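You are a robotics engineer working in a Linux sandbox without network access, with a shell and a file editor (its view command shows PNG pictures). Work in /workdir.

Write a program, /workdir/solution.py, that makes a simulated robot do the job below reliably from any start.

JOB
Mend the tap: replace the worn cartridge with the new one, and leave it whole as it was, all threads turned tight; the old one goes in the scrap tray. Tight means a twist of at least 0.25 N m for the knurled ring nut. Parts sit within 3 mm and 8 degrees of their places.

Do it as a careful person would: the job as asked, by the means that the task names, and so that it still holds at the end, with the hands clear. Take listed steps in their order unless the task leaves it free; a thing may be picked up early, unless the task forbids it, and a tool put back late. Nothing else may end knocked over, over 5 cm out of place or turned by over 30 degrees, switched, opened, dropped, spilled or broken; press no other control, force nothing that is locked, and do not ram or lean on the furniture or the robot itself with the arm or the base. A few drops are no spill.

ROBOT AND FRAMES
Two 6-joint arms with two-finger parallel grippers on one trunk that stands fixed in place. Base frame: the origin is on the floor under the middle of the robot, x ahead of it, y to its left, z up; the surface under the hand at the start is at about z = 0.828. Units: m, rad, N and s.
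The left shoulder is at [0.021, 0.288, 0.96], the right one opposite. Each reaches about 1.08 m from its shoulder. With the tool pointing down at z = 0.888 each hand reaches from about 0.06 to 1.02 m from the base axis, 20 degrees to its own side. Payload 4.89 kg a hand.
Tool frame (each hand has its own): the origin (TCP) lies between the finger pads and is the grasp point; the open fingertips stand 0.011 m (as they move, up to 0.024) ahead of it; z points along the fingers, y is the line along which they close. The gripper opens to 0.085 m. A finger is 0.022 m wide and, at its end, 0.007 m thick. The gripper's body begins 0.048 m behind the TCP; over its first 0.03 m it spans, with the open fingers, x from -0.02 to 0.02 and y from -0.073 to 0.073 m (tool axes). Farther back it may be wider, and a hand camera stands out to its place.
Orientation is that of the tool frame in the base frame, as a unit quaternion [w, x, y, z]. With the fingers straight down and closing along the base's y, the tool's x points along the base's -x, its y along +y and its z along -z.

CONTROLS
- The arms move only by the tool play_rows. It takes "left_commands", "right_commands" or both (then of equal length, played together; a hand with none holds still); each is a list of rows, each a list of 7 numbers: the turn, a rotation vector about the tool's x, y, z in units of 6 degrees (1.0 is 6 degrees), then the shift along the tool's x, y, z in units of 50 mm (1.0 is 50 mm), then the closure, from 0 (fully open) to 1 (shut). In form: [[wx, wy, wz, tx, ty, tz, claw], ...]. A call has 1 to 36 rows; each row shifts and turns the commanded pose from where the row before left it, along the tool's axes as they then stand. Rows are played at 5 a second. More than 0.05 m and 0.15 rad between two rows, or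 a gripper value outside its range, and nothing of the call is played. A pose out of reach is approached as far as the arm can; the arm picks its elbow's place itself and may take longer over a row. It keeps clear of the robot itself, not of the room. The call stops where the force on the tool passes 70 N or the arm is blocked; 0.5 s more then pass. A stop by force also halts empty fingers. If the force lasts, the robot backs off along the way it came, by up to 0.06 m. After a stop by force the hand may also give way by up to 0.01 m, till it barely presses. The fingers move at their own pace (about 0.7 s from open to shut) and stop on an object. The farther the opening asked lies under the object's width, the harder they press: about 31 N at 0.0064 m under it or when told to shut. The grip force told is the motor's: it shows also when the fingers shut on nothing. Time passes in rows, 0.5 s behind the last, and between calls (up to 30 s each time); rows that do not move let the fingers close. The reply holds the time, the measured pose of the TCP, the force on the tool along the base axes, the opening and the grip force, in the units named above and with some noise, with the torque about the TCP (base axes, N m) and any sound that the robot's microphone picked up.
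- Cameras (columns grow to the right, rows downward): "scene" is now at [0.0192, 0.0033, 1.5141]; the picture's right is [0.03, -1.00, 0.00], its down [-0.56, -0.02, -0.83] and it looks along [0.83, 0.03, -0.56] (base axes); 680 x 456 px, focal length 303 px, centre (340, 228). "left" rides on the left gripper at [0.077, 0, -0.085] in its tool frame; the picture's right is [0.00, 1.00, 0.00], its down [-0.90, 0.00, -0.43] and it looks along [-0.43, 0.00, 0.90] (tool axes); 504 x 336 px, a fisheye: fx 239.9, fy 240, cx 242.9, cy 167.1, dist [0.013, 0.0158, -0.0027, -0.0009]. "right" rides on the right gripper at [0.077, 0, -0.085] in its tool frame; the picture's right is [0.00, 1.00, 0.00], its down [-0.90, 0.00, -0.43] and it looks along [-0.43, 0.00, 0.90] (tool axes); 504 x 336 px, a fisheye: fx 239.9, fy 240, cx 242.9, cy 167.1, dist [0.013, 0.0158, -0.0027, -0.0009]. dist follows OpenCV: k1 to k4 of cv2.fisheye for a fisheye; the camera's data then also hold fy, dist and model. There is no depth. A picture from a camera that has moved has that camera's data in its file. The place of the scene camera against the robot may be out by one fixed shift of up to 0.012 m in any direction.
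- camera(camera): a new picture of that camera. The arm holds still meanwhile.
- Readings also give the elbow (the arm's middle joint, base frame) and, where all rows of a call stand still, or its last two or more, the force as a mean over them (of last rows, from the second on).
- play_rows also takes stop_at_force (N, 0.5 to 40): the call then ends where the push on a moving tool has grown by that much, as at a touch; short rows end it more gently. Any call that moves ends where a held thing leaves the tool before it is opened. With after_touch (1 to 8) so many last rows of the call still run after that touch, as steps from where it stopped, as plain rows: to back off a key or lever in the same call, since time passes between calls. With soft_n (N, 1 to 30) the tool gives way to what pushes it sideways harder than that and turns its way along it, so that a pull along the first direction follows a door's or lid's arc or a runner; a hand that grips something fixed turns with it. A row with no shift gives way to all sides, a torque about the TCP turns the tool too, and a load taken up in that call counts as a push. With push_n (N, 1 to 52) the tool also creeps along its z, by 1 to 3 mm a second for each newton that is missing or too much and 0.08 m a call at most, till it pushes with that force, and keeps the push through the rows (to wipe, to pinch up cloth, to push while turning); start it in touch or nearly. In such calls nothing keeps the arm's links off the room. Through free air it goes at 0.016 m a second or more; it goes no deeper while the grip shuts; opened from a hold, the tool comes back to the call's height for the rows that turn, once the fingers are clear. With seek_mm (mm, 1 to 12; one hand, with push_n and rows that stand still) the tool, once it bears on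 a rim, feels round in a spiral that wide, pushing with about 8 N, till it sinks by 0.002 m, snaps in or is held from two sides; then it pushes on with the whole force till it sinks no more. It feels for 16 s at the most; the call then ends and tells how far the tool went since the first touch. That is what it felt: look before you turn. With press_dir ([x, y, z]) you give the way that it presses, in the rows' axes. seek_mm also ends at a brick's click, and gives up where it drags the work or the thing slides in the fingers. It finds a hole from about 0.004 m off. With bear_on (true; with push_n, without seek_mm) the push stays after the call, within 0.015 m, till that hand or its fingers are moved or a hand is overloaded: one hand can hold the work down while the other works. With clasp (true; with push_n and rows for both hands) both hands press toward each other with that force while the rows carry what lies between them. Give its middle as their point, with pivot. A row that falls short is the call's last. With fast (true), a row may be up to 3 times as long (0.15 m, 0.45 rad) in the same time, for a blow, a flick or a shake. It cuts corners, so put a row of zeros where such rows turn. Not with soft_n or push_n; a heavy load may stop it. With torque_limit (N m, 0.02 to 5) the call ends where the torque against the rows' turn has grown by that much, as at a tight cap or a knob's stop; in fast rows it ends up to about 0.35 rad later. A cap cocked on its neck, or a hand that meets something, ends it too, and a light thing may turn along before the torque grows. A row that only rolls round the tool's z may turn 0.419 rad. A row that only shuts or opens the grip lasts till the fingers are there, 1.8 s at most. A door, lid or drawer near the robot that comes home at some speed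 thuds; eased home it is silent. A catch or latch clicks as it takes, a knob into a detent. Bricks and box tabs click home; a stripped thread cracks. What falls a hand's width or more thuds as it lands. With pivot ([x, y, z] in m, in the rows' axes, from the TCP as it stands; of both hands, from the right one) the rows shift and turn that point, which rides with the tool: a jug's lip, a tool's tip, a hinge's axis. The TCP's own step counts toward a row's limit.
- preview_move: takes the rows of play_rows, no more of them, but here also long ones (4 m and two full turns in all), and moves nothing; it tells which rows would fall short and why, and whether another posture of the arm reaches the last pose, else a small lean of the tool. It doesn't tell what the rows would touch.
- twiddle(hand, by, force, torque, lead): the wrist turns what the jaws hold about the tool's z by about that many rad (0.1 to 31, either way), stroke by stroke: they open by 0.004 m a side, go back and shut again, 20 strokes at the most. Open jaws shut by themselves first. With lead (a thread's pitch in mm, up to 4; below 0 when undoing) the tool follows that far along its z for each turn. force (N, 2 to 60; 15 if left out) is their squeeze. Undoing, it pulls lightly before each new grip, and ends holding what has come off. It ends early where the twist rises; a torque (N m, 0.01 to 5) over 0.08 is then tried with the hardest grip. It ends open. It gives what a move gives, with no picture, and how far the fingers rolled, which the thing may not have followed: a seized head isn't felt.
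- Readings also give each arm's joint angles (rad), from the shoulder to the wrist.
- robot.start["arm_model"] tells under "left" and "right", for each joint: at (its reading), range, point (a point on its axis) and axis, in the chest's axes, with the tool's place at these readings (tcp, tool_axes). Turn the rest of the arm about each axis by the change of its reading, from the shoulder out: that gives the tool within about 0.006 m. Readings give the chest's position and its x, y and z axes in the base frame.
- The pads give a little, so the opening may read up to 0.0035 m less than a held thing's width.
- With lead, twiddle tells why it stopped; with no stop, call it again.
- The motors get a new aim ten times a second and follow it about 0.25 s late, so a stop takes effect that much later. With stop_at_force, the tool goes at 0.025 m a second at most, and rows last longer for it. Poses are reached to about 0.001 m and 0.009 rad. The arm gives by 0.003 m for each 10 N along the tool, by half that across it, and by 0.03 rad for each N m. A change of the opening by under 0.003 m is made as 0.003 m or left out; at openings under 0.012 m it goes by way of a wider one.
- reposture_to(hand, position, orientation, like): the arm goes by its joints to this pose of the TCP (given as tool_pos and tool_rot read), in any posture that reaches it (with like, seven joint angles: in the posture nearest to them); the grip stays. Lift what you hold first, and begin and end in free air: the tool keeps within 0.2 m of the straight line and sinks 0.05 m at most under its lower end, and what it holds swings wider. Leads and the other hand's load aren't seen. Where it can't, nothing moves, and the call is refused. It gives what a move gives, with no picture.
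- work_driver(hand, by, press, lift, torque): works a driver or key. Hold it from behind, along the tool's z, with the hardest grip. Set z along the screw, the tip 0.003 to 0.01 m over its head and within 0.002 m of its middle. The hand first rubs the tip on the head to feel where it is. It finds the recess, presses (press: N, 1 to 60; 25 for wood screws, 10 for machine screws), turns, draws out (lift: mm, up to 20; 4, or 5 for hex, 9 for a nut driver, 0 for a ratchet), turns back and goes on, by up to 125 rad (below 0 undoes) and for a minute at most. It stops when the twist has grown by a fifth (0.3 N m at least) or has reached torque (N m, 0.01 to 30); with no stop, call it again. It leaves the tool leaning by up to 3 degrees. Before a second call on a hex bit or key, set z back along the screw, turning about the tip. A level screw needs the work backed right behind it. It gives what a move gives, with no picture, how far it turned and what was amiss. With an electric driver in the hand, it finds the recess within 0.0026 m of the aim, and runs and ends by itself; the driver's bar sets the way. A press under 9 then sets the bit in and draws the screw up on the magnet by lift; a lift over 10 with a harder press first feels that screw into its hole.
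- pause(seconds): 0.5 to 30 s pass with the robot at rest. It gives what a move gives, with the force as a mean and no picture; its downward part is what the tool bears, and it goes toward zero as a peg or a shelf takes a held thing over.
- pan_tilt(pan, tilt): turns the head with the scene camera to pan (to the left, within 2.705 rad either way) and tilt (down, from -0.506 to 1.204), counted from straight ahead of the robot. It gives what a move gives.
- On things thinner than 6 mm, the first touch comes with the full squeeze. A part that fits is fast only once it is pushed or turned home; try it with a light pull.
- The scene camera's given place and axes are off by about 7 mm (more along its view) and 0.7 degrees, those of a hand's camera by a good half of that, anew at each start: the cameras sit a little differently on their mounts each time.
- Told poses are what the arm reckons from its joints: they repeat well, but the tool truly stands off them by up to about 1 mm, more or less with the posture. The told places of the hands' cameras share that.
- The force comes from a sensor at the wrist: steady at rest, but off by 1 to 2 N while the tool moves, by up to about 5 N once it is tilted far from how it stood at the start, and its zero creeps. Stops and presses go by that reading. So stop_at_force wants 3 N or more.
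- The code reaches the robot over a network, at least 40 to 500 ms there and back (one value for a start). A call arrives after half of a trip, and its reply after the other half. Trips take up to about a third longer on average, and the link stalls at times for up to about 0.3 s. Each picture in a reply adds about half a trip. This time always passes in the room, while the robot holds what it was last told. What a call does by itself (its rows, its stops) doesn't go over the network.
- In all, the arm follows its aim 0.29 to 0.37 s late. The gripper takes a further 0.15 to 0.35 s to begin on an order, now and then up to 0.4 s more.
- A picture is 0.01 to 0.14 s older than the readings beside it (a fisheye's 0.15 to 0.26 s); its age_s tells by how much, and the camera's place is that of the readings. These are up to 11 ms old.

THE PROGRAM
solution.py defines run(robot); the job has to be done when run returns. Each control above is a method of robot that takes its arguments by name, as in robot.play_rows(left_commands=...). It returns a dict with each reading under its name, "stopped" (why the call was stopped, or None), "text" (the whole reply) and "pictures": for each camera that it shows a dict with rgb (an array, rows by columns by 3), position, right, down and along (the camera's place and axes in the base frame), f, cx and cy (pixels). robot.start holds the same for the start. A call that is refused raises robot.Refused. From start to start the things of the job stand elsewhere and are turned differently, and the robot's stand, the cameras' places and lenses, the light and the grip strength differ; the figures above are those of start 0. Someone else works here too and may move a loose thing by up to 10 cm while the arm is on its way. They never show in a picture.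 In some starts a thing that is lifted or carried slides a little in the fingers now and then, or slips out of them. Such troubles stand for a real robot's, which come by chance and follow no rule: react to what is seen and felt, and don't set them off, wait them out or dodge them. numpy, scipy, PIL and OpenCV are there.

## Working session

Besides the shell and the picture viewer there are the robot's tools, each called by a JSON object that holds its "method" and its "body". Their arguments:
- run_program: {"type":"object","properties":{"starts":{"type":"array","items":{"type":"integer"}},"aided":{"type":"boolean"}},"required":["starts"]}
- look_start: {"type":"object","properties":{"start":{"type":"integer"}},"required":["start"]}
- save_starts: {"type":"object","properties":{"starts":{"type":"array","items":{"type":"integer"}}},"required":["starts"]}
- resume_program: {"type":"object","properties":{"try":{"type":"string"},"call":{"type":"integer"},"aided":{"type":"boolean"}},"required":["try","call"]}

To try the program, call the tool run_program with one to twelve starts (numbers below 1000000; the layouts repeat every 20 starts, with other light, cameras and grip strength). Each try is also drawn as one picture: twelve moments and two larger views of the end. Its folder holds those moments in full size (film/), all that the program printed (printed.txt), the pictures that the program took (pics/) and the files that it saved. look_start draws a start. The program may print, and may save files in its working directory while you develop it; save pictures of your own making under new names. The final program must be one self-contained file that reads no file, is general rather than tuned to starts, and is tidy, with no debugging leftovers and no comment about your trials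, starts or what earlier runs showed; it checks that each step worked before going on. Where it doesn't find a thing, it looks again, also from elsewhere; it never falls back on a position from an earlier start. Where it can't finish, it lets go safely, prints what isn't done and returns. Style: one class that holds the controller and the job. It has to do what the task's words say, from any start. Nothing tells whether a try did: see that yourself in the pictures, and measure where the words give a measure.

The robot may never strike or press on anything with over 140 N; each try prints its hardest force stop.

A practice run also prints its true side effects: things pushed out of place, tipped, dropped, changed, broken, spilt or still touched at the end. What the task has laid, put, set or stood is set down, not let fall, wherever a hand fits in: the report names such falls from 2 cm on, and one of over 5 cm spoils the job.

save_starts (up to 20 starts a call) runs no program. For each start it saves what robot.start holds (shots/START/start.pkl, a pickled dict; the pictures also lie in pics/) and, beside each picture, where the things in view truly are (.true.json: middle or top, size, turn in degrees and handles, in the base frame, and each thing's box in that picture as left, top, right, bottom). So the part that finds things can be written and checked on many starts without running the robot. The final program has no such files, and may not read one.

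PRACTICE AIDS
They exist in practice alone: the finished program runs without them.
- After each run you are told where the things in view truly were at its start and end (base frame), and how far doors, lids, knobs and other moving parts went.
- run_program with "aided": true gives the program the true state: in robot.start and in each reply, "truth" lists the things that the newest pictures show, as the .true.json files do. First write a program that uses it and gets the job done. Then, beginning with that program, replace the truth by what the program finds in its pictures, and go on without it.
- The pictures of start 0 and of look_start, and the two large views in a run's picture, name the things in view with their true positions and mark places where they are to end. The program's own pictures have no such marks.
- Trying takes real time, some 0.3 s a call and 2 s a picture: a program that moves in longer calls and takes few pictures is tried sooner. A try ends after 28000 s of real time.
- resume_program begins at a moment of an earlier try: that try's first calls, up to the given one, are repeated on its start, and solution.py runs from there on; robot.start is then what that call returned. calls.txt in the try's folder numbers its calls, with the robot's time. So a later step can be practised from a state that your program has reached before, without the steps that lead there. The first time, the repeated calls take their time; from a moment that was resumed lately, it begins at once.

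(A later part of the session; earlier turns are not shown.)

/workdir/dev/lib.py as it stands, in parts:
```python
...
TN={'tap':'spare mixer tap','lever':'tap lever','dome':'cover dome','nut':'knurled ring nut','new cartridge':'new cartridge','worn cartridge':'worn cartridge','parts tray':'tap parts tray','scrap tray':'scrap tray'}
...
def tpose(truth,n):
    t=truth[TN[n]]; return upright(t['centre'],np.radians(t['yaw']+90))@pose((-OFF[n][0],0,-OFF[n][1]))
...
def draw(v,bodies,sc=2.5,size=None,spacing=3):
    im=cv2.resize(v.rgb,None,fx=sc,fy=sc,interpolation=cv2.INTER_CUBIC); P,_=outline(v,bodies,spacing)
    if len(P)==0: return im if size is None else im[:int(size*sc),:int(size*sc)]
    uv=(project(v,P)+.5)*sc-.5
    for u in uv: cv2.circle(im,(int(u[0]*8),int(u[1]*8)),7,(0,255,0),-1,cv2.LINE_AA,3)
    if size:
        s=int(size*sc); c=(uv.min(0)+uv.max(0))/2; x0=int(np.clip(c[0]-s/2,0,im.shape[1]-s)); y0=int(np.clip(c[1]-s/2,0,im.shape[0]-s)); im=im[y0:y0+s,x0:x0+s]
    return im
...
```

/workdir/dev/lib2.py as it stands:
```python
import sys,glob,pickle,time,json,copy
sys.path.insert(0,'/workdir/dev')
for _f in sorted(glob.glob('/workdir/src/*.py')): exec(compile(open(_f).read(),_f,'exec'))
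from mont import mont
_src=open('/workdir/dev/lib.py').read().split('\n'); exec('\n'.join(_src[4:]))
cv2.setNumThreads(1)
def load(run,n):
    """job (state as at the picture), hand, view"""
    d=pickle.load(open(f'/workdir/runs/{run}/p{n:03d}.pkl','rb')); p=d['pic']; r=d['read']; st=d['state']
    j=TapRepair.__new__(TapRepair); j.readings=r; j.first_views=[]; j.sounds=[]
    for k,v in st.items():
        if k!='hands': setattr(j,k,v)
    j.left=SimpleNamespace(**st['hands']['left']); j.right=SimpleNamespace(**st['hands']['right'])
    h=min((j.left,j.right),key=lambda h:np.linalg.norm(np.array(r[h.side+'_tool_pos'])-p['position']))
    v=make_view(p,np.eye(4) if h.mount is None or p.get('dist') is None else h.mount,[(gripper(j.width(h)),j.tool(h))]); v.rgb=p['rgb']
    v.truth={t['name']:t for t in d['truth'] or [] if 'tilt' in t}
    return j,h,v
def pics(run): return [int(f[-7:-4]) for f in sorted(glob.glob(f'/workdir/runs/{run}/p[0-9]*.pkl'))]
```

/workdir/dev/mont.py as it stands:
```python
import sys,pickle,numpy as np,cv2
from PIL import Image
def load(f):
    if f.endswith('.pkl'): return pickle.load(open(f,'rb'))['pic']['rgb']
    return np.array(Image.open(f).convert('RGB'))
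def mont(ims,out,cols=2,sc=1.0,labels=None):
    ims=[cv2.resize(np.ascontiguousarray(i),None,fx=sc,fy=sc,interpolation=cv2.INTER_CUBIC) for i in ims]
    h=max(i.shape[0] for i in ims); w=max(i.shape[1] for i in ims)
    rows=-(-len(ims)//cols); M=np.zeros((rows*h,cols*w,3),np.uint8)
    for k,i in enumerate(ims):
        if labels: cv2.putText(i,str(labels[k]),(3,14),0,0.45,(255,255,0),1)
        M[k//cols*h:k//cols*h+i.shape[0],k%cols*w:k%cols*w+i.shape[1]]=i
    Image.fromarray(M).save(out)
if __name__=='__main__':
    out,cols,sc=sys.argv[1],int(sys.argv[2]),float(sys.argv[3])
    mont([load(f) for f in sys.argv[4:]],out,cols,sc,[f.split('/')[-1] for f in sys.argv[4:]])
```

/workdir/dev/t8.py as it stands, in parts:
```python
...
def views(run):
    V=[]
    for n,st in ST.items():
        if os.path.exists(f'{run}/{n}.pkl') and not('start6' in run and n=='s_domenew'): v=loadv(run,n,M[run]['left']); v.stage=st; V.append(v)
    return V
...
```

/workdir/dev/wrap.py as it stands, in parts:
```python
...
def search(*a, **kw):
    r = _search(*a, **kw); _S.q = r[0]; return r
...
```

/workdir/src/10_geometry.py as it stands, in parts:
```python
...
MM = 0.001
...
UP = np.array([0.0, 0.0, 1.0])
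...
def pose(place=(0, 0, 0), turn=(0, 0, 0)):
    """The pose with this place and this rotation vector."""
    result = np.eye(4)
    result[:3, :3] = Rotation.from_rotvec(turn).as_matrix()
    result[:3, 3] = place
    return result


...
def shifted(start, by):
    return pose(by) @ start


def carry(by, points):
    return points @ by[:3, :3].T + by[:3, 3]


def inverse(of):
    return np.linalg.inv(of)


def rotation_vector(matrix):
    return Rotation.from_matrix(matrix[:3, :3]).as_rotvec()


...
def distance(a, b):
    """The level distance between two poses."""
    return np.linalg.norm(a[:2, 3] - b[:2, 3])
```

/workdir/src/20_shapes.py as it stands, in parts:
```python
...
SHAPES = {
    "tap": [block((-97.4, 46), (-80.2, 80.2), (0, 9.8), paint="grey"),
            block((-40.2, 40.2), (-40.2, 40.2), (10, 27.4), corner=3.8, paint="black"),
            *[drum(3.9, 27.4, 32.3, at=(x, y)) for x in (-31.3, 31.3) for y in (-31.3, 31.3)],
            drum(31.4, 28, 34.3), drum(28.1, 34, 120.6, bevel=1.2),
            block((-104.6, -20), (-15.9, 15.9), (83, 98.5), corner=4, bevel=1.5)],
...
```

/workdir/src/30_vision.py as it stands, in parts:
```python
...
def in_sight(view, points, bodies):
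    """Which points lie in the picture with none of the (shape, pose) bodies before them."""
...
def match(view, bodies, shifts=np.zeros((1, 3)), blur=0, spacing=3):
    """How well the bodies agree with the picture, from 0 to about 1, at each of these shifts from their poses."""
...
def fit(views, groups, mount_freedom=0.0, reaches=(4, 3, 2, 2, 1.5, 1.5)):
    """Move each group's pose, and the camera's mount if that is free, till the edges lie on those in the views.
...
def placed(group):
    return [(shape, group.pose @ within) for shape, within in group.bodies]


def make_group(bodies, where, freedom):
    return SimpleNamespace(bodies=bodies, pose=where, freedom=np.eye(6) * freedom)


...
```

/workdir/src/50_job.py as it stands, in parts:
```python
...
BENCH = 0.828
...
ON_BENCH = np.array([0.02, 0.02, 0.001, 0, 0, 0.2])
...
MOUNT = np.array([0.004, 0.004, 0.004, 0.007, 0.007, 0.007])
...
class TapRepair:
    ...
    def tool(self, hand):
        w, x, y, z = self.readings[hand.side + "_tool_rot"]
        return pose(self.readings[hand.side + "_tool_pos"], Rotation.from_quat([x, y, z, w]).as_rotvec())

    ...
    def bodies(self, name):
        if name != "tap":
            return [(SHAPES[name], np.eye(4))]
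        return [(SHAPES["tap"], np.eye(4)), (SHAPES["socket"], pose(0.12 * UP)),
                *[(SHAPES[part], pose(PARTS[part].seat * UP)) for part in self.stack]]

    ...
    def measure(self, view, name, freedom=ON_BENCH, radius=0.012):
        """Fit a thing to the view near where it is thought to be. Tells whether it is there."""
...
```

```bash
cd /workdir && grep -A45 'press_on dome' runs/015_start5/log.txt | head -60 | cut -c1-200; echo; grep -B8 -A12 '!!' runs/015_start11/log.txt | cut -c1-200;  python dev/events.py runs/015_start{3,5,11,14,15} | cut -c1-220
```

```text
253 t513  > press_on dome
253 t513   > offer left dome
253 t513    > pick_up left dome
255 t515     . l 1 at [ 629.8   -3.1 1052.3] F [ 0.2 -0.4 -0.2] Tz -0.01 w72.4  
256 t517     . l 8 at [ 508.2  261.4 1051.2] F [-0.9 -0.5  0. ] Tz -0.01 w72.4  
257 t519     . l 4 at [508.6 262.9 929.4] F [-0.1 -0.2  1. ] Tz -0.01 w72.4  
259 t520     = measure dome True q0.66 err [-1.7 -0.1 -1.8] yaw -0.6 tilt 0.0/0 cpu0
260 t522     . l 1 at [509.5 262.1 917.1] F [-0.8  0.3  0.4] Tz -0.01 w72.4  
261 t525     . l 2 stop_a=8 at [509.7 261.7 854. ] F [-0.5 -0.9  0.1] Tz 0.01 w72.4  
263 t528     . l 1 stop_a=20 at [509.  261.4 865.6] F [-0.9  0.3 -0.3] Tz -0.03 w56.0  
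264 t530     . l 5 at [510.  262.5 914.1] F [-1.4 -1.  -0.5] Tz -0.01 w56.0  
265 t532    . l 7 at [ 510.1  262.1 1051.9] F [-0.7 -0.3 -0.5] Tz -0.02 w56.0  
266 t536    . l 15 at [ 629.3   -3.6 1052.8] F [-0.5 -0.3  0. ] Tz 0.0 w56.0  
268 t537    = measure_grip left dome q0.59 grip [ 0.6  0.2 35. ] [-0.4  0.2] err [-0.9 -0.1 -1.8] yaw -0.2 tilt 0.2/0 PRIOR [-1.  -0.2  8.8] yaw -0.2 tilt 0.2/0 cpu0
268 t537    = measure tap True q0.52 err [-1.5  1.2 -2.6] yaw -0.3 tilt 0.0/0 cpu0
269 t539    . l 1 at [ 630.    -3.6 1036.3] F [-0.3 -0.5 -0.5] Tz 0.02 w56.0  
269 t539    = gap left 56.4 cpu0
270 t545    . l 26 stop_a=6 at [629.8  -3.6 982.9] F [-1.8 -0.4  1.2] Tz 0.01 w56.0 the force on the tool changed by a 
270 t545    = gap left 3.0 cpu0
270 t545    = gap left 3.0 cpu0
271 t546    . l 3 stop_a=6 at [629.7  -3.6 982.9] F [-1.2 -0.2  1.5] Tz 0.01 w56.0 the force on the tool changed by a 
271 t546    = gap left 3.0 cpu0
272 t552    . l 8 push_n=8 seek_m=4 at [628.7  -2.8 983. ] F [ 1.1 -1.   1. ] Tz 0.01 w56.0 it sank and bears again, or is hel 
272 t552    = gap left 3.1 cpu0
273 t553    . l 3 stop_a=6 at [628.8  -3.  982.9] F [ 0.5 -0.6  0.8] Tz 0.0 w56.0 the force on the tool changed by a 
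273 t553    = gap left 3.0 cpu0
273 t553    !! the dome does not go onto its seat
274 t556  . l 2 stop_a=15 at [ 628.3   -2.9 1037.6] F [-1.6  0.2 -1.1] Tz -0.02 w56.0  
274 t556  > press_on dome
274 t556   > offer left dome
275 t557    . l 1 at [ 629.8   -3.2 1052.4] F [-0.1 -0.9 -0.5] Tz -0.02 w56.0  
277 t558    = measure_grip left dome q0.58 grip [ 0.7  0.3 35.3] [-0.4  0.3] err [-0.5  0.3 -1.4] yaw -0.2 tilt 0.1/0 PRIOR [-0.5  0.2 -1.1] yaw -0.2 tilt 0.2/0 cpu0
277 t558    = measure tap True q0.52 err [-1.5  1.2 -3.1] yaw -0.4 tilt 0.0/0 cpu0
278 t560    . l 1 at [ 629.7   -4.5 1035.3] F [-1.1 -0.5  0.9] Tz 0.01 w56.0  
279 t561    . l 1 at [ 629.7   -3.4 1035.3] F [-0.6 -0.1  0.6] Tz 0.0 w56.0  
279 t561    = gap left 55.6 cpu0
280 t566    . l 25 stop_a=6 at [629.9  -3.6 983. ] F [-0.3 -0.5  1.1] Tz 0.0 w56.0 the force on the tool changed by a 
280 t566    = gap left 3.3 cpu0
280 t566    = gap left 3.3 cpu0
281 t568    . l 4 stop_a=6 at [629.9  -3.2 983. ] F [-0.5 -0.7  0.9] Tz 0.0 w56.0 the force on the tool changed by a 
281 t568    = gap left 3.3 cpu0
282 t574    . l 8 push_n=8 seek_m=4 at [630.2  -4.  983. ] F [-2.  -0.3  2. ] Tz -0.02 w56.0 it sank and bears again, or is hel 
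282 t574    = gap left 3.4 cpu0
283 t576    . l 4 stop_a=6 at [630.3  -3.8 983.1] F [-1.1 -0.2  1.3] Tz 0.0 w56.0 the force on the tool changed by a 
283 t576    = gap left 3.5 cpu0
283 t576    !! the dome does not go onto its seat
284 t579  . l 2 stop_a=15 at [ 630.4   -4.  1037.5] F [-0.8 -0.4 -0.8] Tz -0.01 w56.0  
284 t579  > press_on dome
284 t579   > offer left dome
285 t580    . l 1 at [ 630.    -3.8 1052. ] F [-0.2 -0.3 -1.3] Tz 0.0 w56.0  
287 t581    = measure_grip left dome q0.53 grip [ 0.7  0.1 34.9] [-0.5  0.3] err [-1.3  0.5 -1. ] yaw 0.4 tilt 0.2/0 PRIOR [-1.2  0.7 -1.4] yaw 0.4 tilt 0.2/0 cpu0
287 t581    = measure tap True q0.54 err [-1.7  0.7 -2.7] yaw -0.3 tilt 0.0/0 cpu1
288 t583    . l 1 at [ 629.5   -4.  1035.3] F [-0.7 -0.3 -0.4] Tz 0.0 w56.0  
288 t583    = gap left 55.5 cpu0
289 t588    . l 25 stop_a=6 at [629.9  -3.9 983. ] F [-1.  -0.3  1.6] Tz 0.0 w56.0 the force on the tool changed by a 
289 t588    = gap left 3.2 cpu0
289 t588    = gap left 3.2 cpu0
290 t590    . l 4 stop_a=6 at [629.8  -3.9 983. ] F [-0.5 -0.5  1.9] Tz 0.0 w56.0 the force on the tool changed by a 
290 t590    = gap left 3.2 cpu0
291 t607    . l 8 push_n=8 seek_m=4 at [629.4  -4.5 982.6] F [-1.3  8.4  8.3] Tz 0.0 w56.0  

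205 t396   = gap left 2.5 cpu0
206 t397   . l 2 push_n=5 torque=0.2 at [ 532.5  -74.1 1019.2] F [-3.6  4.1  5.6] Tz 0.09 w12.0  
206 t397   = gap left 2.2 cpu0
207 t399   . l 3 stop_a=6 at [ 532.8  -73.7 1019. ] F [-2.3  1.5  1. ] Tz 0.03 w12.0 the force on the tool changed by a 
207 t399   = gap left 2.0 cpu0
208 t400  > confirm left new cartridge
209 t402   . l 1 stop_a=15 at [ 533.7  -74.5 1041.7] F [ 0.1 -0.6 -0.5] Tz 0.0 w26.0  
211 t403   = measure tap True q0.52 err [-0.1  0.8 -1.2] yaw 0.6 tilt 0.0/0 cpu0
211 t403   !! the new cartridge is not at its seat
211 t403  > offer left new cartridge
211 t403   > pick_up left new cartridge
213 t406    . l 1 at [ 533.3  -74.6 1052.4] F [-0.1 -0.4 -0.7] Tz -0.01 w28.8  
214 t409    . l 10 at [ 532.3  -69.5 1052.3] F [ 0.2  0.4 -0.1] Tz 0.0 w28.8  
216 t410    = measure new cartridge True q0.53 err [ 0.3 -0.5 -2.4] yaw -0.5 tilt 0.0/4 cpu0
217 t412    . l 1 at [ 532.2  -70.5 1039.8] F [-0.1 -0.1  0.3] Tz 0.02 w28.8  
218 t414    . l 1 stop_a=8 at [ 532.8  -71.7 1009. ] F [ 0.2 -0.2 -0.1] Tz 0.02 w28.8  
219 t415    . l 1 stop_a=8 at [ 533.1  -70.5 1007.8] F [0.  0.1 0. ] Tz 0.02 w28.8  
221 t417    . l 1 stop_a=20 at [ 533.1  -70.7 1019.6] F [ 0.3  0.2 -1. ] Tz -0.01 w12.0  
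222 t419    . l 3 at [ 532.7  -70.7 1039.7] F [ 0.   0.1 -0.7] Tz -0.01 w12.0  
223 t420   . l 2 at [ 533.   -68.3 1052.8] F [ 0.1 -0.1 -0.7] Tz 0.0 w12.0  
225 t421   = measure_grip left new cartridge q0.51 grip [ 0.8 -0.5 78.1] [-0.1  0. ] err [-0.2 -0.7 -0.6] yaw -1.4 tilt 0.1/3 PRIOR [-0.4 -1.3 -2.3] yaw -1.2 tilt 0.2/3 cpu0
== runs/015_start3
  t 81-83 tap lever [0.638, 0.452, 1.011, -90.0, 0] -> [0.636, 0.448, 0.949, -89.0, 5] | in L [31.1  1.1  6.6] -90 -> [31.2  1.   6.7] -89 w 0.0416
  t 90-91 tap lever [0.636, 0.449, 0.848, -89.0, 4] -> [0.637, 0.449, 0.849, -90.0, 0] | in L [31.3  1.1  6.9] -89 -> [30.2  1.2  6. ] -90 w 0.0553
  t 252-257 knurled ring nut [0.56, 0.372, 1.037, 17.0, 0] -> [0.558, 0.372, 1.038, -162.0, 23] | in L [-1.1  0.4 15. ] 17 -> [ 0.1 -0.7 14.8] 18 w 0.0492
  t 264-266 knurled ring nut [0.558, 0.372, 0.859, -162.0, 23] -> [0.558, 0.372, 0.848, -162.0, 20] | in L [ 0.2 -0.4 15.7] 18 -> [-0.  -0.3 15.2] 18 w 0.0492
  t 266-267 knurled ring nut [0.558, 0.372, 0.848, -162.0, 20] -> [0.562, 0.373, 0.84, -161.0, 0] | in L [-0.  -0.3 15.2] 18 -> [ 0.4 -1.4 24.3] 19 w 0.0633
  t 416-422 knurled ring nut [0.562, 0.373, 1.037, -161.0, 0] -> [0.625, 0.121, 1.038, -4.0, 0] | in L [ 0.4 -0.9 14.9] 19 -> [-0.7  1.  14.4] 18 w 0.0492
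   71:pop 115:pop 567:snap 608:snap
== runs/015_start5
  t 124-125 cover dome [0.51, 0.263, 0.948, -91.0, 0] -> [0.51, 0.262, 0.876, -91.0, 0] | in L [-1.5  0.3  6.6] -90 -> [-1.3  0.4  8.9] -90 w 0.056
  t 485-491 knurled ring nut [0.631, -0.004, 0.962, -175.0, 0] -> [0.631, -0.004, 0.961, -8.0, 0] | in L [ 1.3 -0.7 10.9] 62 -> [-1.  1. 11.] 67 w 0.0489
   70:pop 112:pop 675:snap 742:snap
== runs/015_start11
  t 69-73 tap lever [0.502, -0.055, 1.046, -117.0, 0] -> [0.53, 0.269, 1.044, -94.0, 4] | in L [32.1 -0.3  5.7] -90 -> [32.1 -0.2  9. ] -90 w 0.0417
  t 80-82 tap lever [0.53, 0.268, 0.878, -94.0, 4] -> [0.531, 0.268, 0.857, -94.0, 8] | in L [31.5 -0.4  8.6] -90 -> [30.5 -0.  11.2] -90 w 0.0417
  t 84-85 tap lever [0.53, 0.268, 0.847, -94.0, 8] -> [0.533, 0.268, 0.849, -94.0, 0] | in L [31.3 -0.4 11.6] -90 -> [28.3 -0.2  9.6] -90 w 0.0552
  t 236-240 knurled ring nut [0.532, -0.07, 1.038, -11.0, 0] -> [0.474, 0.211, 1.037, -72.0, 0] | in L [-0.8 -0.3 13.9] 16 -> [-0.4  0.7 14.9] 22 w 0.0487
  t 244-249 knurled ring nut [0.476, 0.211, 1.037, -73.0, 0] -> [0.476, 0.213, 1.039, 109.0, 27] | in L [-1.2  0.6 14.8] 21 -> [-0.5  0.3 14.7] 24 w 0.0487
  t 257-258 knurled ring nut [0.476, 0.212, 0.85, 110.0, 27] -> [0.476, 0.206, 0.84, 107.0, 0] | in L [-0.4 -0.1 14.7] 24 -> [ 0.2 -0.6 26.3] 21 w 0.0633
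  t 358-360 new cartridge [0.484, 0.132, 0.878, 77.0, 0] -> [0.485, 0.132, 0.917, 78.0, 0] | in L [ 0.5  1.9 42.5] -179 -> [ 0.6  2.  52.6] -178 w 0.012
  t 362-367 new cartridge [0.484, 0.132, 1.0, 78.0, 0] -> [0.53, -0.068, 0.999, -108.0, 1] | in L [ 0.3  1.5 52.3] -178 -> [-0.   2.4 52.5] -172 w 0.012
  t 368-370 new cartridge [0.53, -0.068, 0.999, -108.0, 1] -> [0.53, -0.068, 1.005, -105.0, 1] | in L [ 0.2  2.4 52.5] -171 -> [-0.1  1.5 52.4] -169 w 0.012
  t 375-392 new cartridge [0.53, -0.069, 0.97, -105.0, 2] -> [0.531, -0.07, 0.969, -101.0, 4] | in L [ 0.3  2.3 52.2] -169 -> [-0.7  3.1 50.3] -165 w 0.012
  t 396-397 new cartridge [0.531, -0.07, 0.969, -101.0, 4] -> [0.531, -0.07, 0.969, -106.0, 4] | in L [-1.5  2.5 50.5] -170 -> [-2.5  3.  50.2] -164 w 0.012
  t 427-428 new cartridge [0.531, -0.069, 0.965, -115.0, 2] -> [0.53, -0.068, 0.964, -115.0, 0] | in L [ 1.6 -0.4 41.5] -88 -> [ 2.5 -0.6 42.1] -88 w 0.026
  t 637-639 tap lever [0.533, 0.268, 0.911, -94.0, 0] -> [0.533, 0.268, 1.044, -95.0, 3] | in L [32.4 -0.8  5.7] -89 -> [32.1 -0.1  7.6] -90 w 0.0417
  t 639-643 tap lever [0.533, 0.268, 1.044, -95.0, 3] -> [0.503, -0.056, 1.04, -117.0, 7] | in L [32.1 -0.1  7.6] -90 -> [31.4 -0.5 10.6] -90 w 0.0417
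  t 655-658 tap lever [0.502, -0.054, 0.998, -117.0, 7] -> [0.503, -0.055, 0.999, -117.0, 0] | in L [31.  -0.3 10.7] -89 -> [31.4 -0.4  1.9] -89 w 0.0417
   65:pop 107:pop 610:snap 658:snap
== runs/015_start14
  t 256-261 knurled ring nut [0.639, 0.227, 1.039, -77.0, 1] -> [0.64, 0.226, 1.039, 104.0, 23] | in L [-0.7  0.1 13.5] 17 -> [ 0.  -0.2 13.3] 18 w 0.0493
  t 263-265 knurled ring nut [0.64, 0.226, 0.945, 104.0, 23] -> [0.64, 0.226, 0.874, 109.0, 23] | in L [ 0.4 -0.  13.3] 18 -> [ 0.2 -0.4 13.9] 23 w 0.0487
  t 270-271 knurled ring nut [0.64, 0.225, 0.849, 109.0, 23] -> [0.639, 0.221, 0.84, 107.0, 0] | in L [ 0.2 -0.3 13.7] 23 -> [ 0.4  0.4 23.5] 21 w 0.0627
  t 344-346 worn cartridge [0.59, -0.301, 0.99, -72.0, 0] -> [0.591, -0.299, 0.963, -73.0, 0] | in R [ 5.1 -1.3 27.9] -99 -> [ 5.7 -0.6 30. ] -100 w 0.0224
  t 616-618 tap lever [0.645, 0.284, 0.909, -93.0, 0] -> [0.646, 0.284, 1.044, -93.0, 4] | in L [32.1  0.   5.2] -90 -> [31.9  0.1  8. ] -90 w 0.0417
  t 631-633 tap lever [0.611, -0.063, 0.999, -67.0, 4] -> [0.611, -0.063, 0.999, -67.0, 0] | in L [31.5  0.4  7.1] -90 -> [31.8 -0.1  5.1] -90 w 0.0417
   68:pop 114:pop 589:snap 633:snap
== runs/015_start15
  t 247-252 knurled ring nut [0.525, 0.321, 1.038, 16.0, 0] -> [0.528, 0.34, 1.038, -163.0, 13] | in L [ 0.3 -0.1 14.2] 17 -> [-0.8  0.5 14.3] 18 w 0.0493
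  t 256-258 knurled ring nut [0.529, 0.34, 0.874, -163.0, 13] -> [0.525, 0.34, 0.858, -164.0, 5] | in L [-0.2  0.4 13.7] 18 -> [-1.1  0.4 14.3] 17 w 0.0493
  t 258-260 knurled ring nut [0.525, 0.34, 0.858, -164.0, 5] -> [0.526, 0.341, 0.84, -163.0, 1] | in L [-1.1  0.4 14.3] 17 -> [-1.1 -0.3 14.4] 18 w 0.0493
  t 403-408 knurled ring nut [0.526, 0.342, 1.038, -163.0, 0] -> [0.575, 0.031, 1.038, -9.0, 0] | in L [-0.9 -0.6 14.2] -11 -> [-0.8 -0.  13.4] -16 w 0.0493
  t 411-416 knurled ring nut [0.572, 0.03, 1.011, -9.0, 1] -> [0.572, 0.03, 0.965, -14.0, 0] | in L [-0.7  0.2 13.4] -16 -> [-1.   0.5 13.9] -21 w 0.049
  t 493-498 knurled ring nut [0.572, 0.03, 0.962, 177.0, 0] -> [0.572, 0.03, 0.961, -26.0, 0] | in L [ 0.3 -0.3 12.6] 54 -> [ 0.8  0.2 12.6] 47 w 0.049
   68:pop 108:pop 556:snap 598:snap
```

```bash
cd /workdir && sed -n '/def calibrate/,/def survey/p' src/50_job.py; grep -v ' \. ' runs/015_start13/log.txt | head -32 | cut -c1-160; grep -h '= calibrate' runs/01[45]*/log.txt | cut -c1-130
```

```text
    def calibrate(self, hand, tray):
        """Find how the hand's camera sits on its mount, from views of the tap and a tray from all sides."""
        def over(name, height, yaw=0.0, pitch=0.0):
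            return self.within_reach(hand, tool_down((*self.places[name][:2, 3], height), yaw, pitch))

        rough = dict(freedom=ON_BENCH * [1, 1, 8, 1, 1, 1], radius=0.05)
        views = [self.approach(hand, "tap", lambda: over("tap", OVERVIEW), **rough)]
        middle = self.wrist_middle(hand, self.places["tap"])
        for yaw, pitch in [(middle - 2.4, 0), (middle - 0.8, 0), (0, 0.45), (middle + 0.8, 0), (middle + 2.4, 0)]:
            self.travel(hand, over("tap", TRAVEL + 0.015, yaw, pitch))
            views.append(self.look(hand))
        views.append(self.approach(hand, tray, lambda: over(tray, TRAVEL + 0.04), **rough))
        groups = [make_group(self.bodies(name), shifted(self.places[name], (BENCH - self.places[name][2, 3]) * UP),
                             ON_BENCH) for name in ("tap", tray)]
        fit(views, groups, MOUNT, reaches=(10, 8, 6, 5, 4, 3, 3, 2, 2, 2, 1.5, 1.5))
        if min(match(view, placed(groups[0]))[0] for view in views[:-1]) < SEEN:
            raise RuntimeError("the views of the tap do not agree")
        hand.mount = inverse(views[0].told) @ views[0].pose
        self.places["tap"], self.places[tray] = (group.pose for group in groups)
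        self.first_views += views

    def survey(self):
  0 t  0  > survey
  1 t  0   = spot tap True q0.41 (array([579.8, -51.9, 828. ]), 'err [23.8 -6.7  0.5] yaw -0.5 tilt 0.0/0') cpu13
  1 t  0   = spot parts tray True q0.79 (array([581.9, 250.6, 828. ]), '') cpu3
  1 t  0   = spot scrap tray True q0.52 (array([ 596.6, -290.2,  828. ]), 'err [18.6 -6.2  0. ] yaw 0.2 tilt 0.0/0') cpu1
  6 t 24    = measure tap True q0.61 err [ 9.2 -5.4  2.6] yaw -0.5 tilt 0.0/0 cpu1
  9 t 28    = measure tap True q0.58 err [ 9.  -5.3  3.2] yaw -0.0 tilt 0.0/0 cpu1
 27 t 58    = measure parts tray True q0.82 err [10.3 -6.4  2.5] yaw -0.7 tilt 0.0/0 cpu0
 30 t 60    = measure parts tray True q0.79 err [ 9.9 -6.5  3.2] yaw -0.8 tilt 0.0/0 cpu0
 30 t 60    !! the views of the tap do not agree
 30 t 60  > survey
 31 t 60   = spot tap True q0.39 (array([579.4, -51.8, 828. ]), 'err [23.4 -6.6  0.5] yaw -0.4 tilt 0.0/0') cpu13
 31 t 60   = spot parts tray True q0.77 (array([581. , 249.8, 828. ]), 'err [21.  -8.2  0.5] yaw -0.3 tilt 0.0/0') cpu2
 31 t 60   = spot scrap tray True q0.55 (array([ 596.1, -289.4,  828. ]), 'err [18.1 -5.4  0. ] yaw 0.5 tilt 0.0/0') cpu1
 34 t 83    = measure tap True q0.63 err [ 8.7 -5.1  2.3] yaw -0.4 tilt 0.0/0 cpu1
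 37 t 86    = measure tap True q0.61 err [ 8.7 -5.5  1.8] yaw -0.3 tilt 0.0/0 cpu1
 55 t116    = measure parts tray True q0.83 err [10.3 -6.2  2.7] yaw -0.8 tilt 0.0/0 cpu0
 58 t119    = measure parts tray True q0.80 err [10.2 -6.6  3.1] yaw -0.7 tilt 0.0/0 cpu0
 58 t119    !! the views of the tap do not agree
 58 t119  > survey
 59 t119   = spot tap True q0.39 (array([579.4, -51.8, 828. ]), 'err [23.4 -6.6  0.5] yaw -0.4 tilt 0.0/0') cpu12
 59 t119   = spot parts tray True q0.76 (array([581. , 249.8, 828. ]), 'err [21.  -8.2  0.5] yaw -0.3 tilt 0.0/0') cpu2
 59 t119   = spot scrap tray True q0.55 (array([ 596.4, -289.5,  828. ]), 'err [18.4 -5.5  0. ] yaw 0.3 tilt 0.0/0') cpu1
 62 t141    = measure tap True q0.60 err [ 9.4 -5.2  2.3] yaw -0.5 tilt 0.0/0 cpu1
 65 t145    = measure tap True q0.61 err [ 8.9 -5.3  2.5] yaw -0.5 tilt 0.0/0 cpu1
 83 t175    = measure parts tray True q0.81 err [10.  -6.2  2.8] yaw -0.7 tilt 0.0/0 cpu0
 86 t178    = measure parts tray True q0.81 err [10.2 -6.4  3.1] yaw -0.7 tilt 0.0/0 cpu0
 86 t178   = calibrate left parts tray [ 1.4 -5.8  1.6] [10.2 11.4 -1. ] err [ 0.9  0.  -0.2] yaw -0.1 tilt 0.0/0 cpu4
 86 t178   = spot new cartridge True q0.42 (array([607.4, 157.9, 831.3]), 'err [-0.1 -2.1 -0.7] yaw 44.2 tilt 0.0/0') cpu0
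 86 t178  > pick_up left lever
 90 t185   = measure tap True q0.64 err [ 1.  -0.  -0.4] yaw -0.2 tilt 0.0/0 cpu1
 96 t196  > put_down left parts tray
101 t204   = measure_grip left lever q0.40 grip [ 0.1 -0.3 24.5] [-0.3  0. ] err [ 1.5 -0.1 -1.4] yaw 0.3 tilt 0.1/0 PRIOR [ 1.5 -0.4 -1.7] yaw 0.3 tilt 0.1/0 c
 27 t 61   = calibrate left parts tray [ 4.3  1.9 -3.2] [-0.5  3.3  0.5] err [ 0.3  0.8 -0.8] yaw -0.4 tilt 0.0/0 cpu3
187 t399   = calibrate right scrap tray [ 2.5  2.2 -3. ] [-3.5 -2.1 -0.5] err [-1.7  0.5  0.7] yaw -0.1 tilt 0.0/0 cpu2
 30 t 53   = calibrate left parts tray [ 3.6 -1.3  2.6] [ 3.5 -2.1  2.2] err [ 0.2 -0.4 -1. ] yaw -0.3 tilt 0.0/0 cpu4
195 t334   = calibrate right scrap tray [-1.9 -1.3  6.1] [-1.7  2.   4.8] err [-0.4  0.  -0.3] yaw -0.2 tilt 0.0/0 cpu2
 24 t 58   = calibrate left parts tray [-2.4  1.8 -0.2] [ 2.7 -4.1 -0.9] err [-0.4  0.1 -0.6] yaw 0.2 tilt 0.0/0 cpu3
 27 t 52   = calibrate left parts tray [-1.4 -7.2  2.6] [ 2.6  3.1 -5.2] err [-0.5  0.4 -0.8] yaw 0.4 tilt 0.0/0 cpu3
157 t305   = calibrate right scrap tray [-3.8 -0.4 -4.7] [-2.6 -6.6 -2.7] err [1.2 0.8 1.2] yaw 0.5 tilt 0.0/0 cpu2
 30 t 53   = calibrate left parts tray [-0.1 -1.  -4.8] [-2.6  2.6 -0.9] err [-0.4  0.   1.1] yaw -0.6 tilt 0.0/0 cpu4
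 86 t178   = calibrate left parts tray [ 1.4 -5.8  1.6] [10.2 11.4 -1. ] err [ 0.9  0.  -0.2] yaw -0.1 tilt 0.0/0 cpu4
 24 t 54   = calibrate left parts tray [ 1.1 -2.3 -1.3] [-5.   7.7 -1.8] err [ 0.1 -0.8 -1.5] yaw -0.4 tilt 0.0/0 cpu3
151 t320   = calibrate right scrap tray [ 3.4  0.8 -2.8] [-2.   3.7  4.1] err [1.1 0.4 0.5] yaw -0.3 tilt 0.0/0 cpu2
 30 t 53   = calibrate left parts tray [0.1 1.1 7.2] [-5.2  4.   0.7] err [ 0.9  0.2 -0.4] yaw 0.1 tilt 0.0/0 cpu4
161 t308   = calibrate right scrap tray [0.6 2.5 1.8] [-5.3  0.7  6.8] err [-0.2 -0.5  0.2] yaw -0.0 tilt 0.0/0 cpu2
 30 t 57   = calibrate left parts tray [ 3.6  0.4 -2.5] [ 2.7  6.7 -7.6] err [-0.8 -0.4 -0.3] yaw -0.3 tilt 0.0/0 cpu4
160 t316   = calibrate right scrap tray [2.3 1.6 0.5] [-6.6 -4.3  3.1] err [-0.3 -1.   0.8] yaw -0.1 tilt 0.0/0 cpu2
 30 t 56   = calibrate left parts tray [ 2.9 -1.5 -4.4] [-0.5  2.1  0.5] err [-1.6  0.4 -1.3] yaw 0.1 tilt 0.0/0 cpu4
150 t300   = calibrate right scrap tray [-0.8 -1.5 -0.6] [ 1.1 -5.4  0.2] err [-0.8 -0.7  0.4] yaw 0.2 tilt 0.0/0 cpu2
 30 t 60   = calibrate left parts tray [ 2.3  3.4 -3.1] [5.7 3.3 6.8] err [-1.4  0.7 -0.2] yaw -0.4 tilt 0.0/0 cpu4
 30 t 52   = calibrate left parts tray [-2.6 -1.6  4. ] [-3.8  6.3 -2.7] err [ 0.7 -0.   0.3] yaw 0.2 tilt 0.0/0 cpu4
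```

```bash
cd /workdir/dev && export OMP_NUM_THREADS=1 OPENBLAS_NUM_THREADS=1 && cat > u2.py <<'EOF'
from lib2 import *
import re,os
def sets():
    for run in sorted(glob.glob('/workdir/runs/01[45]_*')):
        run=os.path.basename(run); ps=pics(run); prev=0
        for l in open(f'/workdir/runs/{run}/log.txt'):
            n=int(l.split()[0]) if l.split() and l.split()[0].isdigit() else 0
            if '> survey' in l: prev=n+1
            if '> scrap' in l: prev=n
            if '= calibrate' in l or 'do not agree' in l:
                yield run,[p for p in ps if prev<p<=n],'scrap tray' if 'right' in l else 'parts tray'
part=int(sys.argv[1])
for k,(run,ns,tray) in enumerate(sets()):
    if k%2!=part: continue
    L=[load(run,n) for n in ns]; j=L[-1][0]; views=[v for _,_,v in L]
    truth={}
    for v in views: truth.update(v.truth)
    j.measure(views[-1],tray,freedom=ON_BENCH*[1,1,8,1,1,1],radius=0.05)
    groups=[make_group(j.bodies(name),shifted(j.places[name],(BENCH-j.places[name][2,3])*UP),ON_BENCH*[1,1,0,1,1,1]) for name in ('tap',tray)]
    out=''
    for rep in range(3):
        fit(views,groups,MOUNT,reaches=(12,10,8,6,4,3,2,2,1.5))
        q=[match(v,placed(groups[0]))[0] for v in views[:-2]]
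        e=(groups[0].pose[:3,3]-tpose(truth,'tap')[:3,3])/MM
        out+=' | q%.2f/%.2f e%s'%(min(q),np.mean(q),np.round(e[:2],1))
    m=inverse(views[0].told)@views[0].pose
    print(run[4:],tray[0],len(ns),out,np.round(m[:3,3]/MM,1),np.round(rotation_vector(m)/MM,1),flush=True)
EOF
(python u2.py 0 > /tmp/a.txt & python u2.py 1 > /tmp/b.txt; wait); cat /tmp/a.txt /tmp/b.txt | sort
```

```text
start0 p 8  | q0.47/0.61 e[0.3 0.6] | q0.47/0.62 e[0.3 0.6] | q0.47/0.62 e[0.3 0.6] [ 4.2  2.5 -4.4] [-0.5  3.4  1.1]
start0 s 7  | q0.53/0.60 e[-1.7  0.5] | q0.53/0.60 e[-1.7  0.5] | q0.53/0.60 e[-1.7  0.5] [ 2.6  1.9 -3. ] [-4.3 -2.3 -0.4]
start10 p 7  | q0.46/0.59 e[-0.5  0.2] | q0.46/0.60 e[-0.5  0.2] | q0.46/0.60 e[-0.5  0.2] [-2.3  2.3 -1.4] [ 2.1 -4.2 -0.5]
start11 p 8  | q0.47/0.59 e[-0.5  0.6] | q0.47/0.59 e[-0.5  0.6] | q0.47/0.59 e[-0.5  0.6] [-1.4 -6.3  1.7] [ 3.5  3.2 -5.2]
start11 s 8  | q0.58/0.61 e[1.4 1.1] | q0.57/0.61 e[1.4 1.1] | q0.57/0.61 e[1.4 1.1] [-3.6 -1.  -4. ] [-3.4 -7.3 -2.8]
start12 p 9  | q0.41/0.56 e[-0.4 -0.2] | q0.41/0.56 e[-0.4 -0.3] | q0.41/0.56 e[-0.4 -0.2] [-0.  -1.4 -4.6] [-3.8  2.7 -0.7]
start13 p 9  | q0.42/0.57 e[0.1 0.2] | q0.42/0.57 e[0.  0.2] | q0.42/0.57 e[0.1 0.2] [ 2.  -6.1  0.5] [10.  10.4 -1.6]
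start13 p 9  | q0.44/0.58 e[-0.   0.3] | q0.44/0.58 e[-0.   0.3] | q0.44/0.58 e[-0.   0.3] [ 2.  -6.3  0.4] [ 9.8 10.3 -1.4]
start13 p 9  | q0.45/0.57 e[0.1 0.3] | q0.45/0.57 e[0.1 0.3] | q0.45/0.57 e[0.1 0.3] [ 2.  -6.1  0.5] [ 9.9 10.6 -1.5]
start14 p 7  | q0.42/0.62 e[ 0.1 -0.9] | q0.42/0.62 e[ 0.1 -0.9] | q0.42/0.62 e[ 0.1 -0.9] [ 1.3 -1.7 -3.1] [-5.8  7.  -1.2]
start14 s 8  | q0.55/0.59 e[1.2 0.3] | q0.55/0.59 e[1.2 0.3] | q0.55/0.59 e[1.2 0.3] [ 3.6  0.9 -2.7] [-1.6  2.8  4.5]
start15 p 9  | q0.45/0.60 e[0.9 0.2] | q0.44/0.60 e[0.9 0.2] | q0.45/0.60 e[0.9 0.2] [0.1 1.8 7. ] [-3.6  3.9  1. ]
start15 s 8  | q0.56/0.60 e[-0.2 -0.5] | q0.56/0.60 e[-0.2 -0.5] | q0.56/0.60 e[-0.2 -0.5] [0.8 2.7 1.7] [-5.1  0.2  6.3]
start2 p 9  | q0.51/0.62 e[ 0.  -0.6] | q0.51/0.62 e[ 0.  -0.6] | q0.51/0.62 e[ 0.  -0.6] [ 3.6 -0.5  1.5] [ 3.6 -1.8  2.8]
start2 s 8  | q0.54/0.56 e[-0.4 -0. ] | q0.54/0.57 e[-0.4 -0. ] | q0.54/0.56 e[-0.4 -0. ] [-1.7 -0.8  5.9] [-1.1  1.6  4.3]
start3 p 9  | q0.49/0.61 e[-0.9 -0.6] | q0.49/0.61 e[-0.9 -0.6] | q0.49/0.61 e[-0.9 -0.6] [ 3.7  0.9 -3. ] [ 2.9  6.7 -7. ]
start3 s 8  | q0.50/0.52 e[-0.3 -1. ] | q0.50/0.52 e[-0.3 -1. ] | q0.50/0.52 e[-0.3 -1. ] [2.5 1.3 0.5] [-7.4 -5.2  3.7]
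start5 p 9  | q0.47/0.58 e[-1.7  0.4] | q0.47/0.58 e[-1.7  0.4] | q0.47/0.58 e[-1.7  0.4] [ 2.9 -0.5 -6. ] [-0.2  2.4  1.1]
start5 s 7  | q0.53/0.54 e[-0.8 -0.6] | q0.53/0.54 e[-0.8 -0.6] | q0.53/0.54 e[-0.8 -0.6] [-0.9 -1.5 -0.7] [ 0.8 -5.4  0.1]
start7 p 9  | q0.47/0.59 e[-1.5  0.5] | q0.47/0.59 e[-1.5  0.5] | q0.47/0.59 e[-1.5  0.5] [ 2.3  3.7 -3.7] [5.7 3.5 6.9]
start9 p 9  | q0.48/0.63 e[0.7 0. ] | q0.48/0.63 e[0.7 0. ] | q0.48/0.63 e[0.7 0. ] [-2.9 -1.4  4.4] [-3.2  7.3 -2.4]
```

```bash
cd /workdir/dev && export OMP_NUM_THREADS=1 OPENBLAS_NUM_THREADS=1 && cat > u3.py <<'EOF'
from lib2 import *
import os
from PIL import Image
res=[]
for run in sorted(glob.glob('/workdir/runs/01[45]_*')):
    run=os.path.basename(run); cnt=0
    for n in pics(run):
        j,h,v=load(run,n)
        if h.mount is None or v.dist is None or TN['lever'] not in v.truth or h.holds=='lever' or 'lever' in j.stack: continue
        T=tpose(v.truth,'lever')
        if h.holds: v.blockers.append((SHAPES[h.holds],j.tool(h)@h.grip))
        if in_sight(v,carry(T,SHAPES['lever'][0].cloud),[]).mean()<0.8 or distance(T,j.tool(h))>0.15: continue
        q,W=search(v,j.bodies('lever'),[(T,0.1)],0.012,ON_BENCH*[1,1,0,1,1,1])
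        res.append((q,run,n,draw(v,[(SHAPES['lever'],W)],1.5,170),(W[:3,3]-T[:3,3])/MM)); cnt+=1
        if cnt>5: break
res.sort(key=lambda e:e[0])
print(np.round([r[0] for r in res],2)); print([(r[1][4:],r[2],np.round(r[4][:2],1).tolist()) for r in res[:10]])
ims=[r[3] for r in res[:10]+res[-5:]]
Image.fromarray(np.vstack([np.hstack(ims[i:i+5]) for i in (0,5,10)])).save('/workdir/view/a.png')
EOF
python u3.py
```

```text
[0.19 0.22 0.23 0.24 0.25 0.26 0.28 0.28 0.28 0.29 0.29 0.29 0.3  0.31 0.31 0.32 0.32 0.33 0.33 0.36 0.36 0.37 0.37 0.38 0.4  0.4  0.4  0.42 0.43 0.43 0.43 0.43 0.43 0.45 0.45 0.46 0.48 0.49 0.49
 0.49 0.49 0.53 0.54 0.55 0.56 0.57 0.58 0.58 0.59 0.6  0.6  0.6  0.6  0.61 0.63 0.64 0.64 0.66 0.67 0.68 0.71 0.73 0.82]
[('start13', 128, [1.9, -0.5]), ('start9', 71, [-0.0, -1.1]), ('start7', 71, [-2.5, -1.7]), ('start12', 71, [-0.9, -1.1]), ('start10', 113, [-0.4, 0.1]), ('start12', 75, [0.6, -0.7]), ('start10', 71, [0.9, -0.6]), ('start14', 214, [-0.5, -2.1]), ('start2', 91, [-0.8, -0.1]), ('start13', 132, [-0.1, 0.7])]
```

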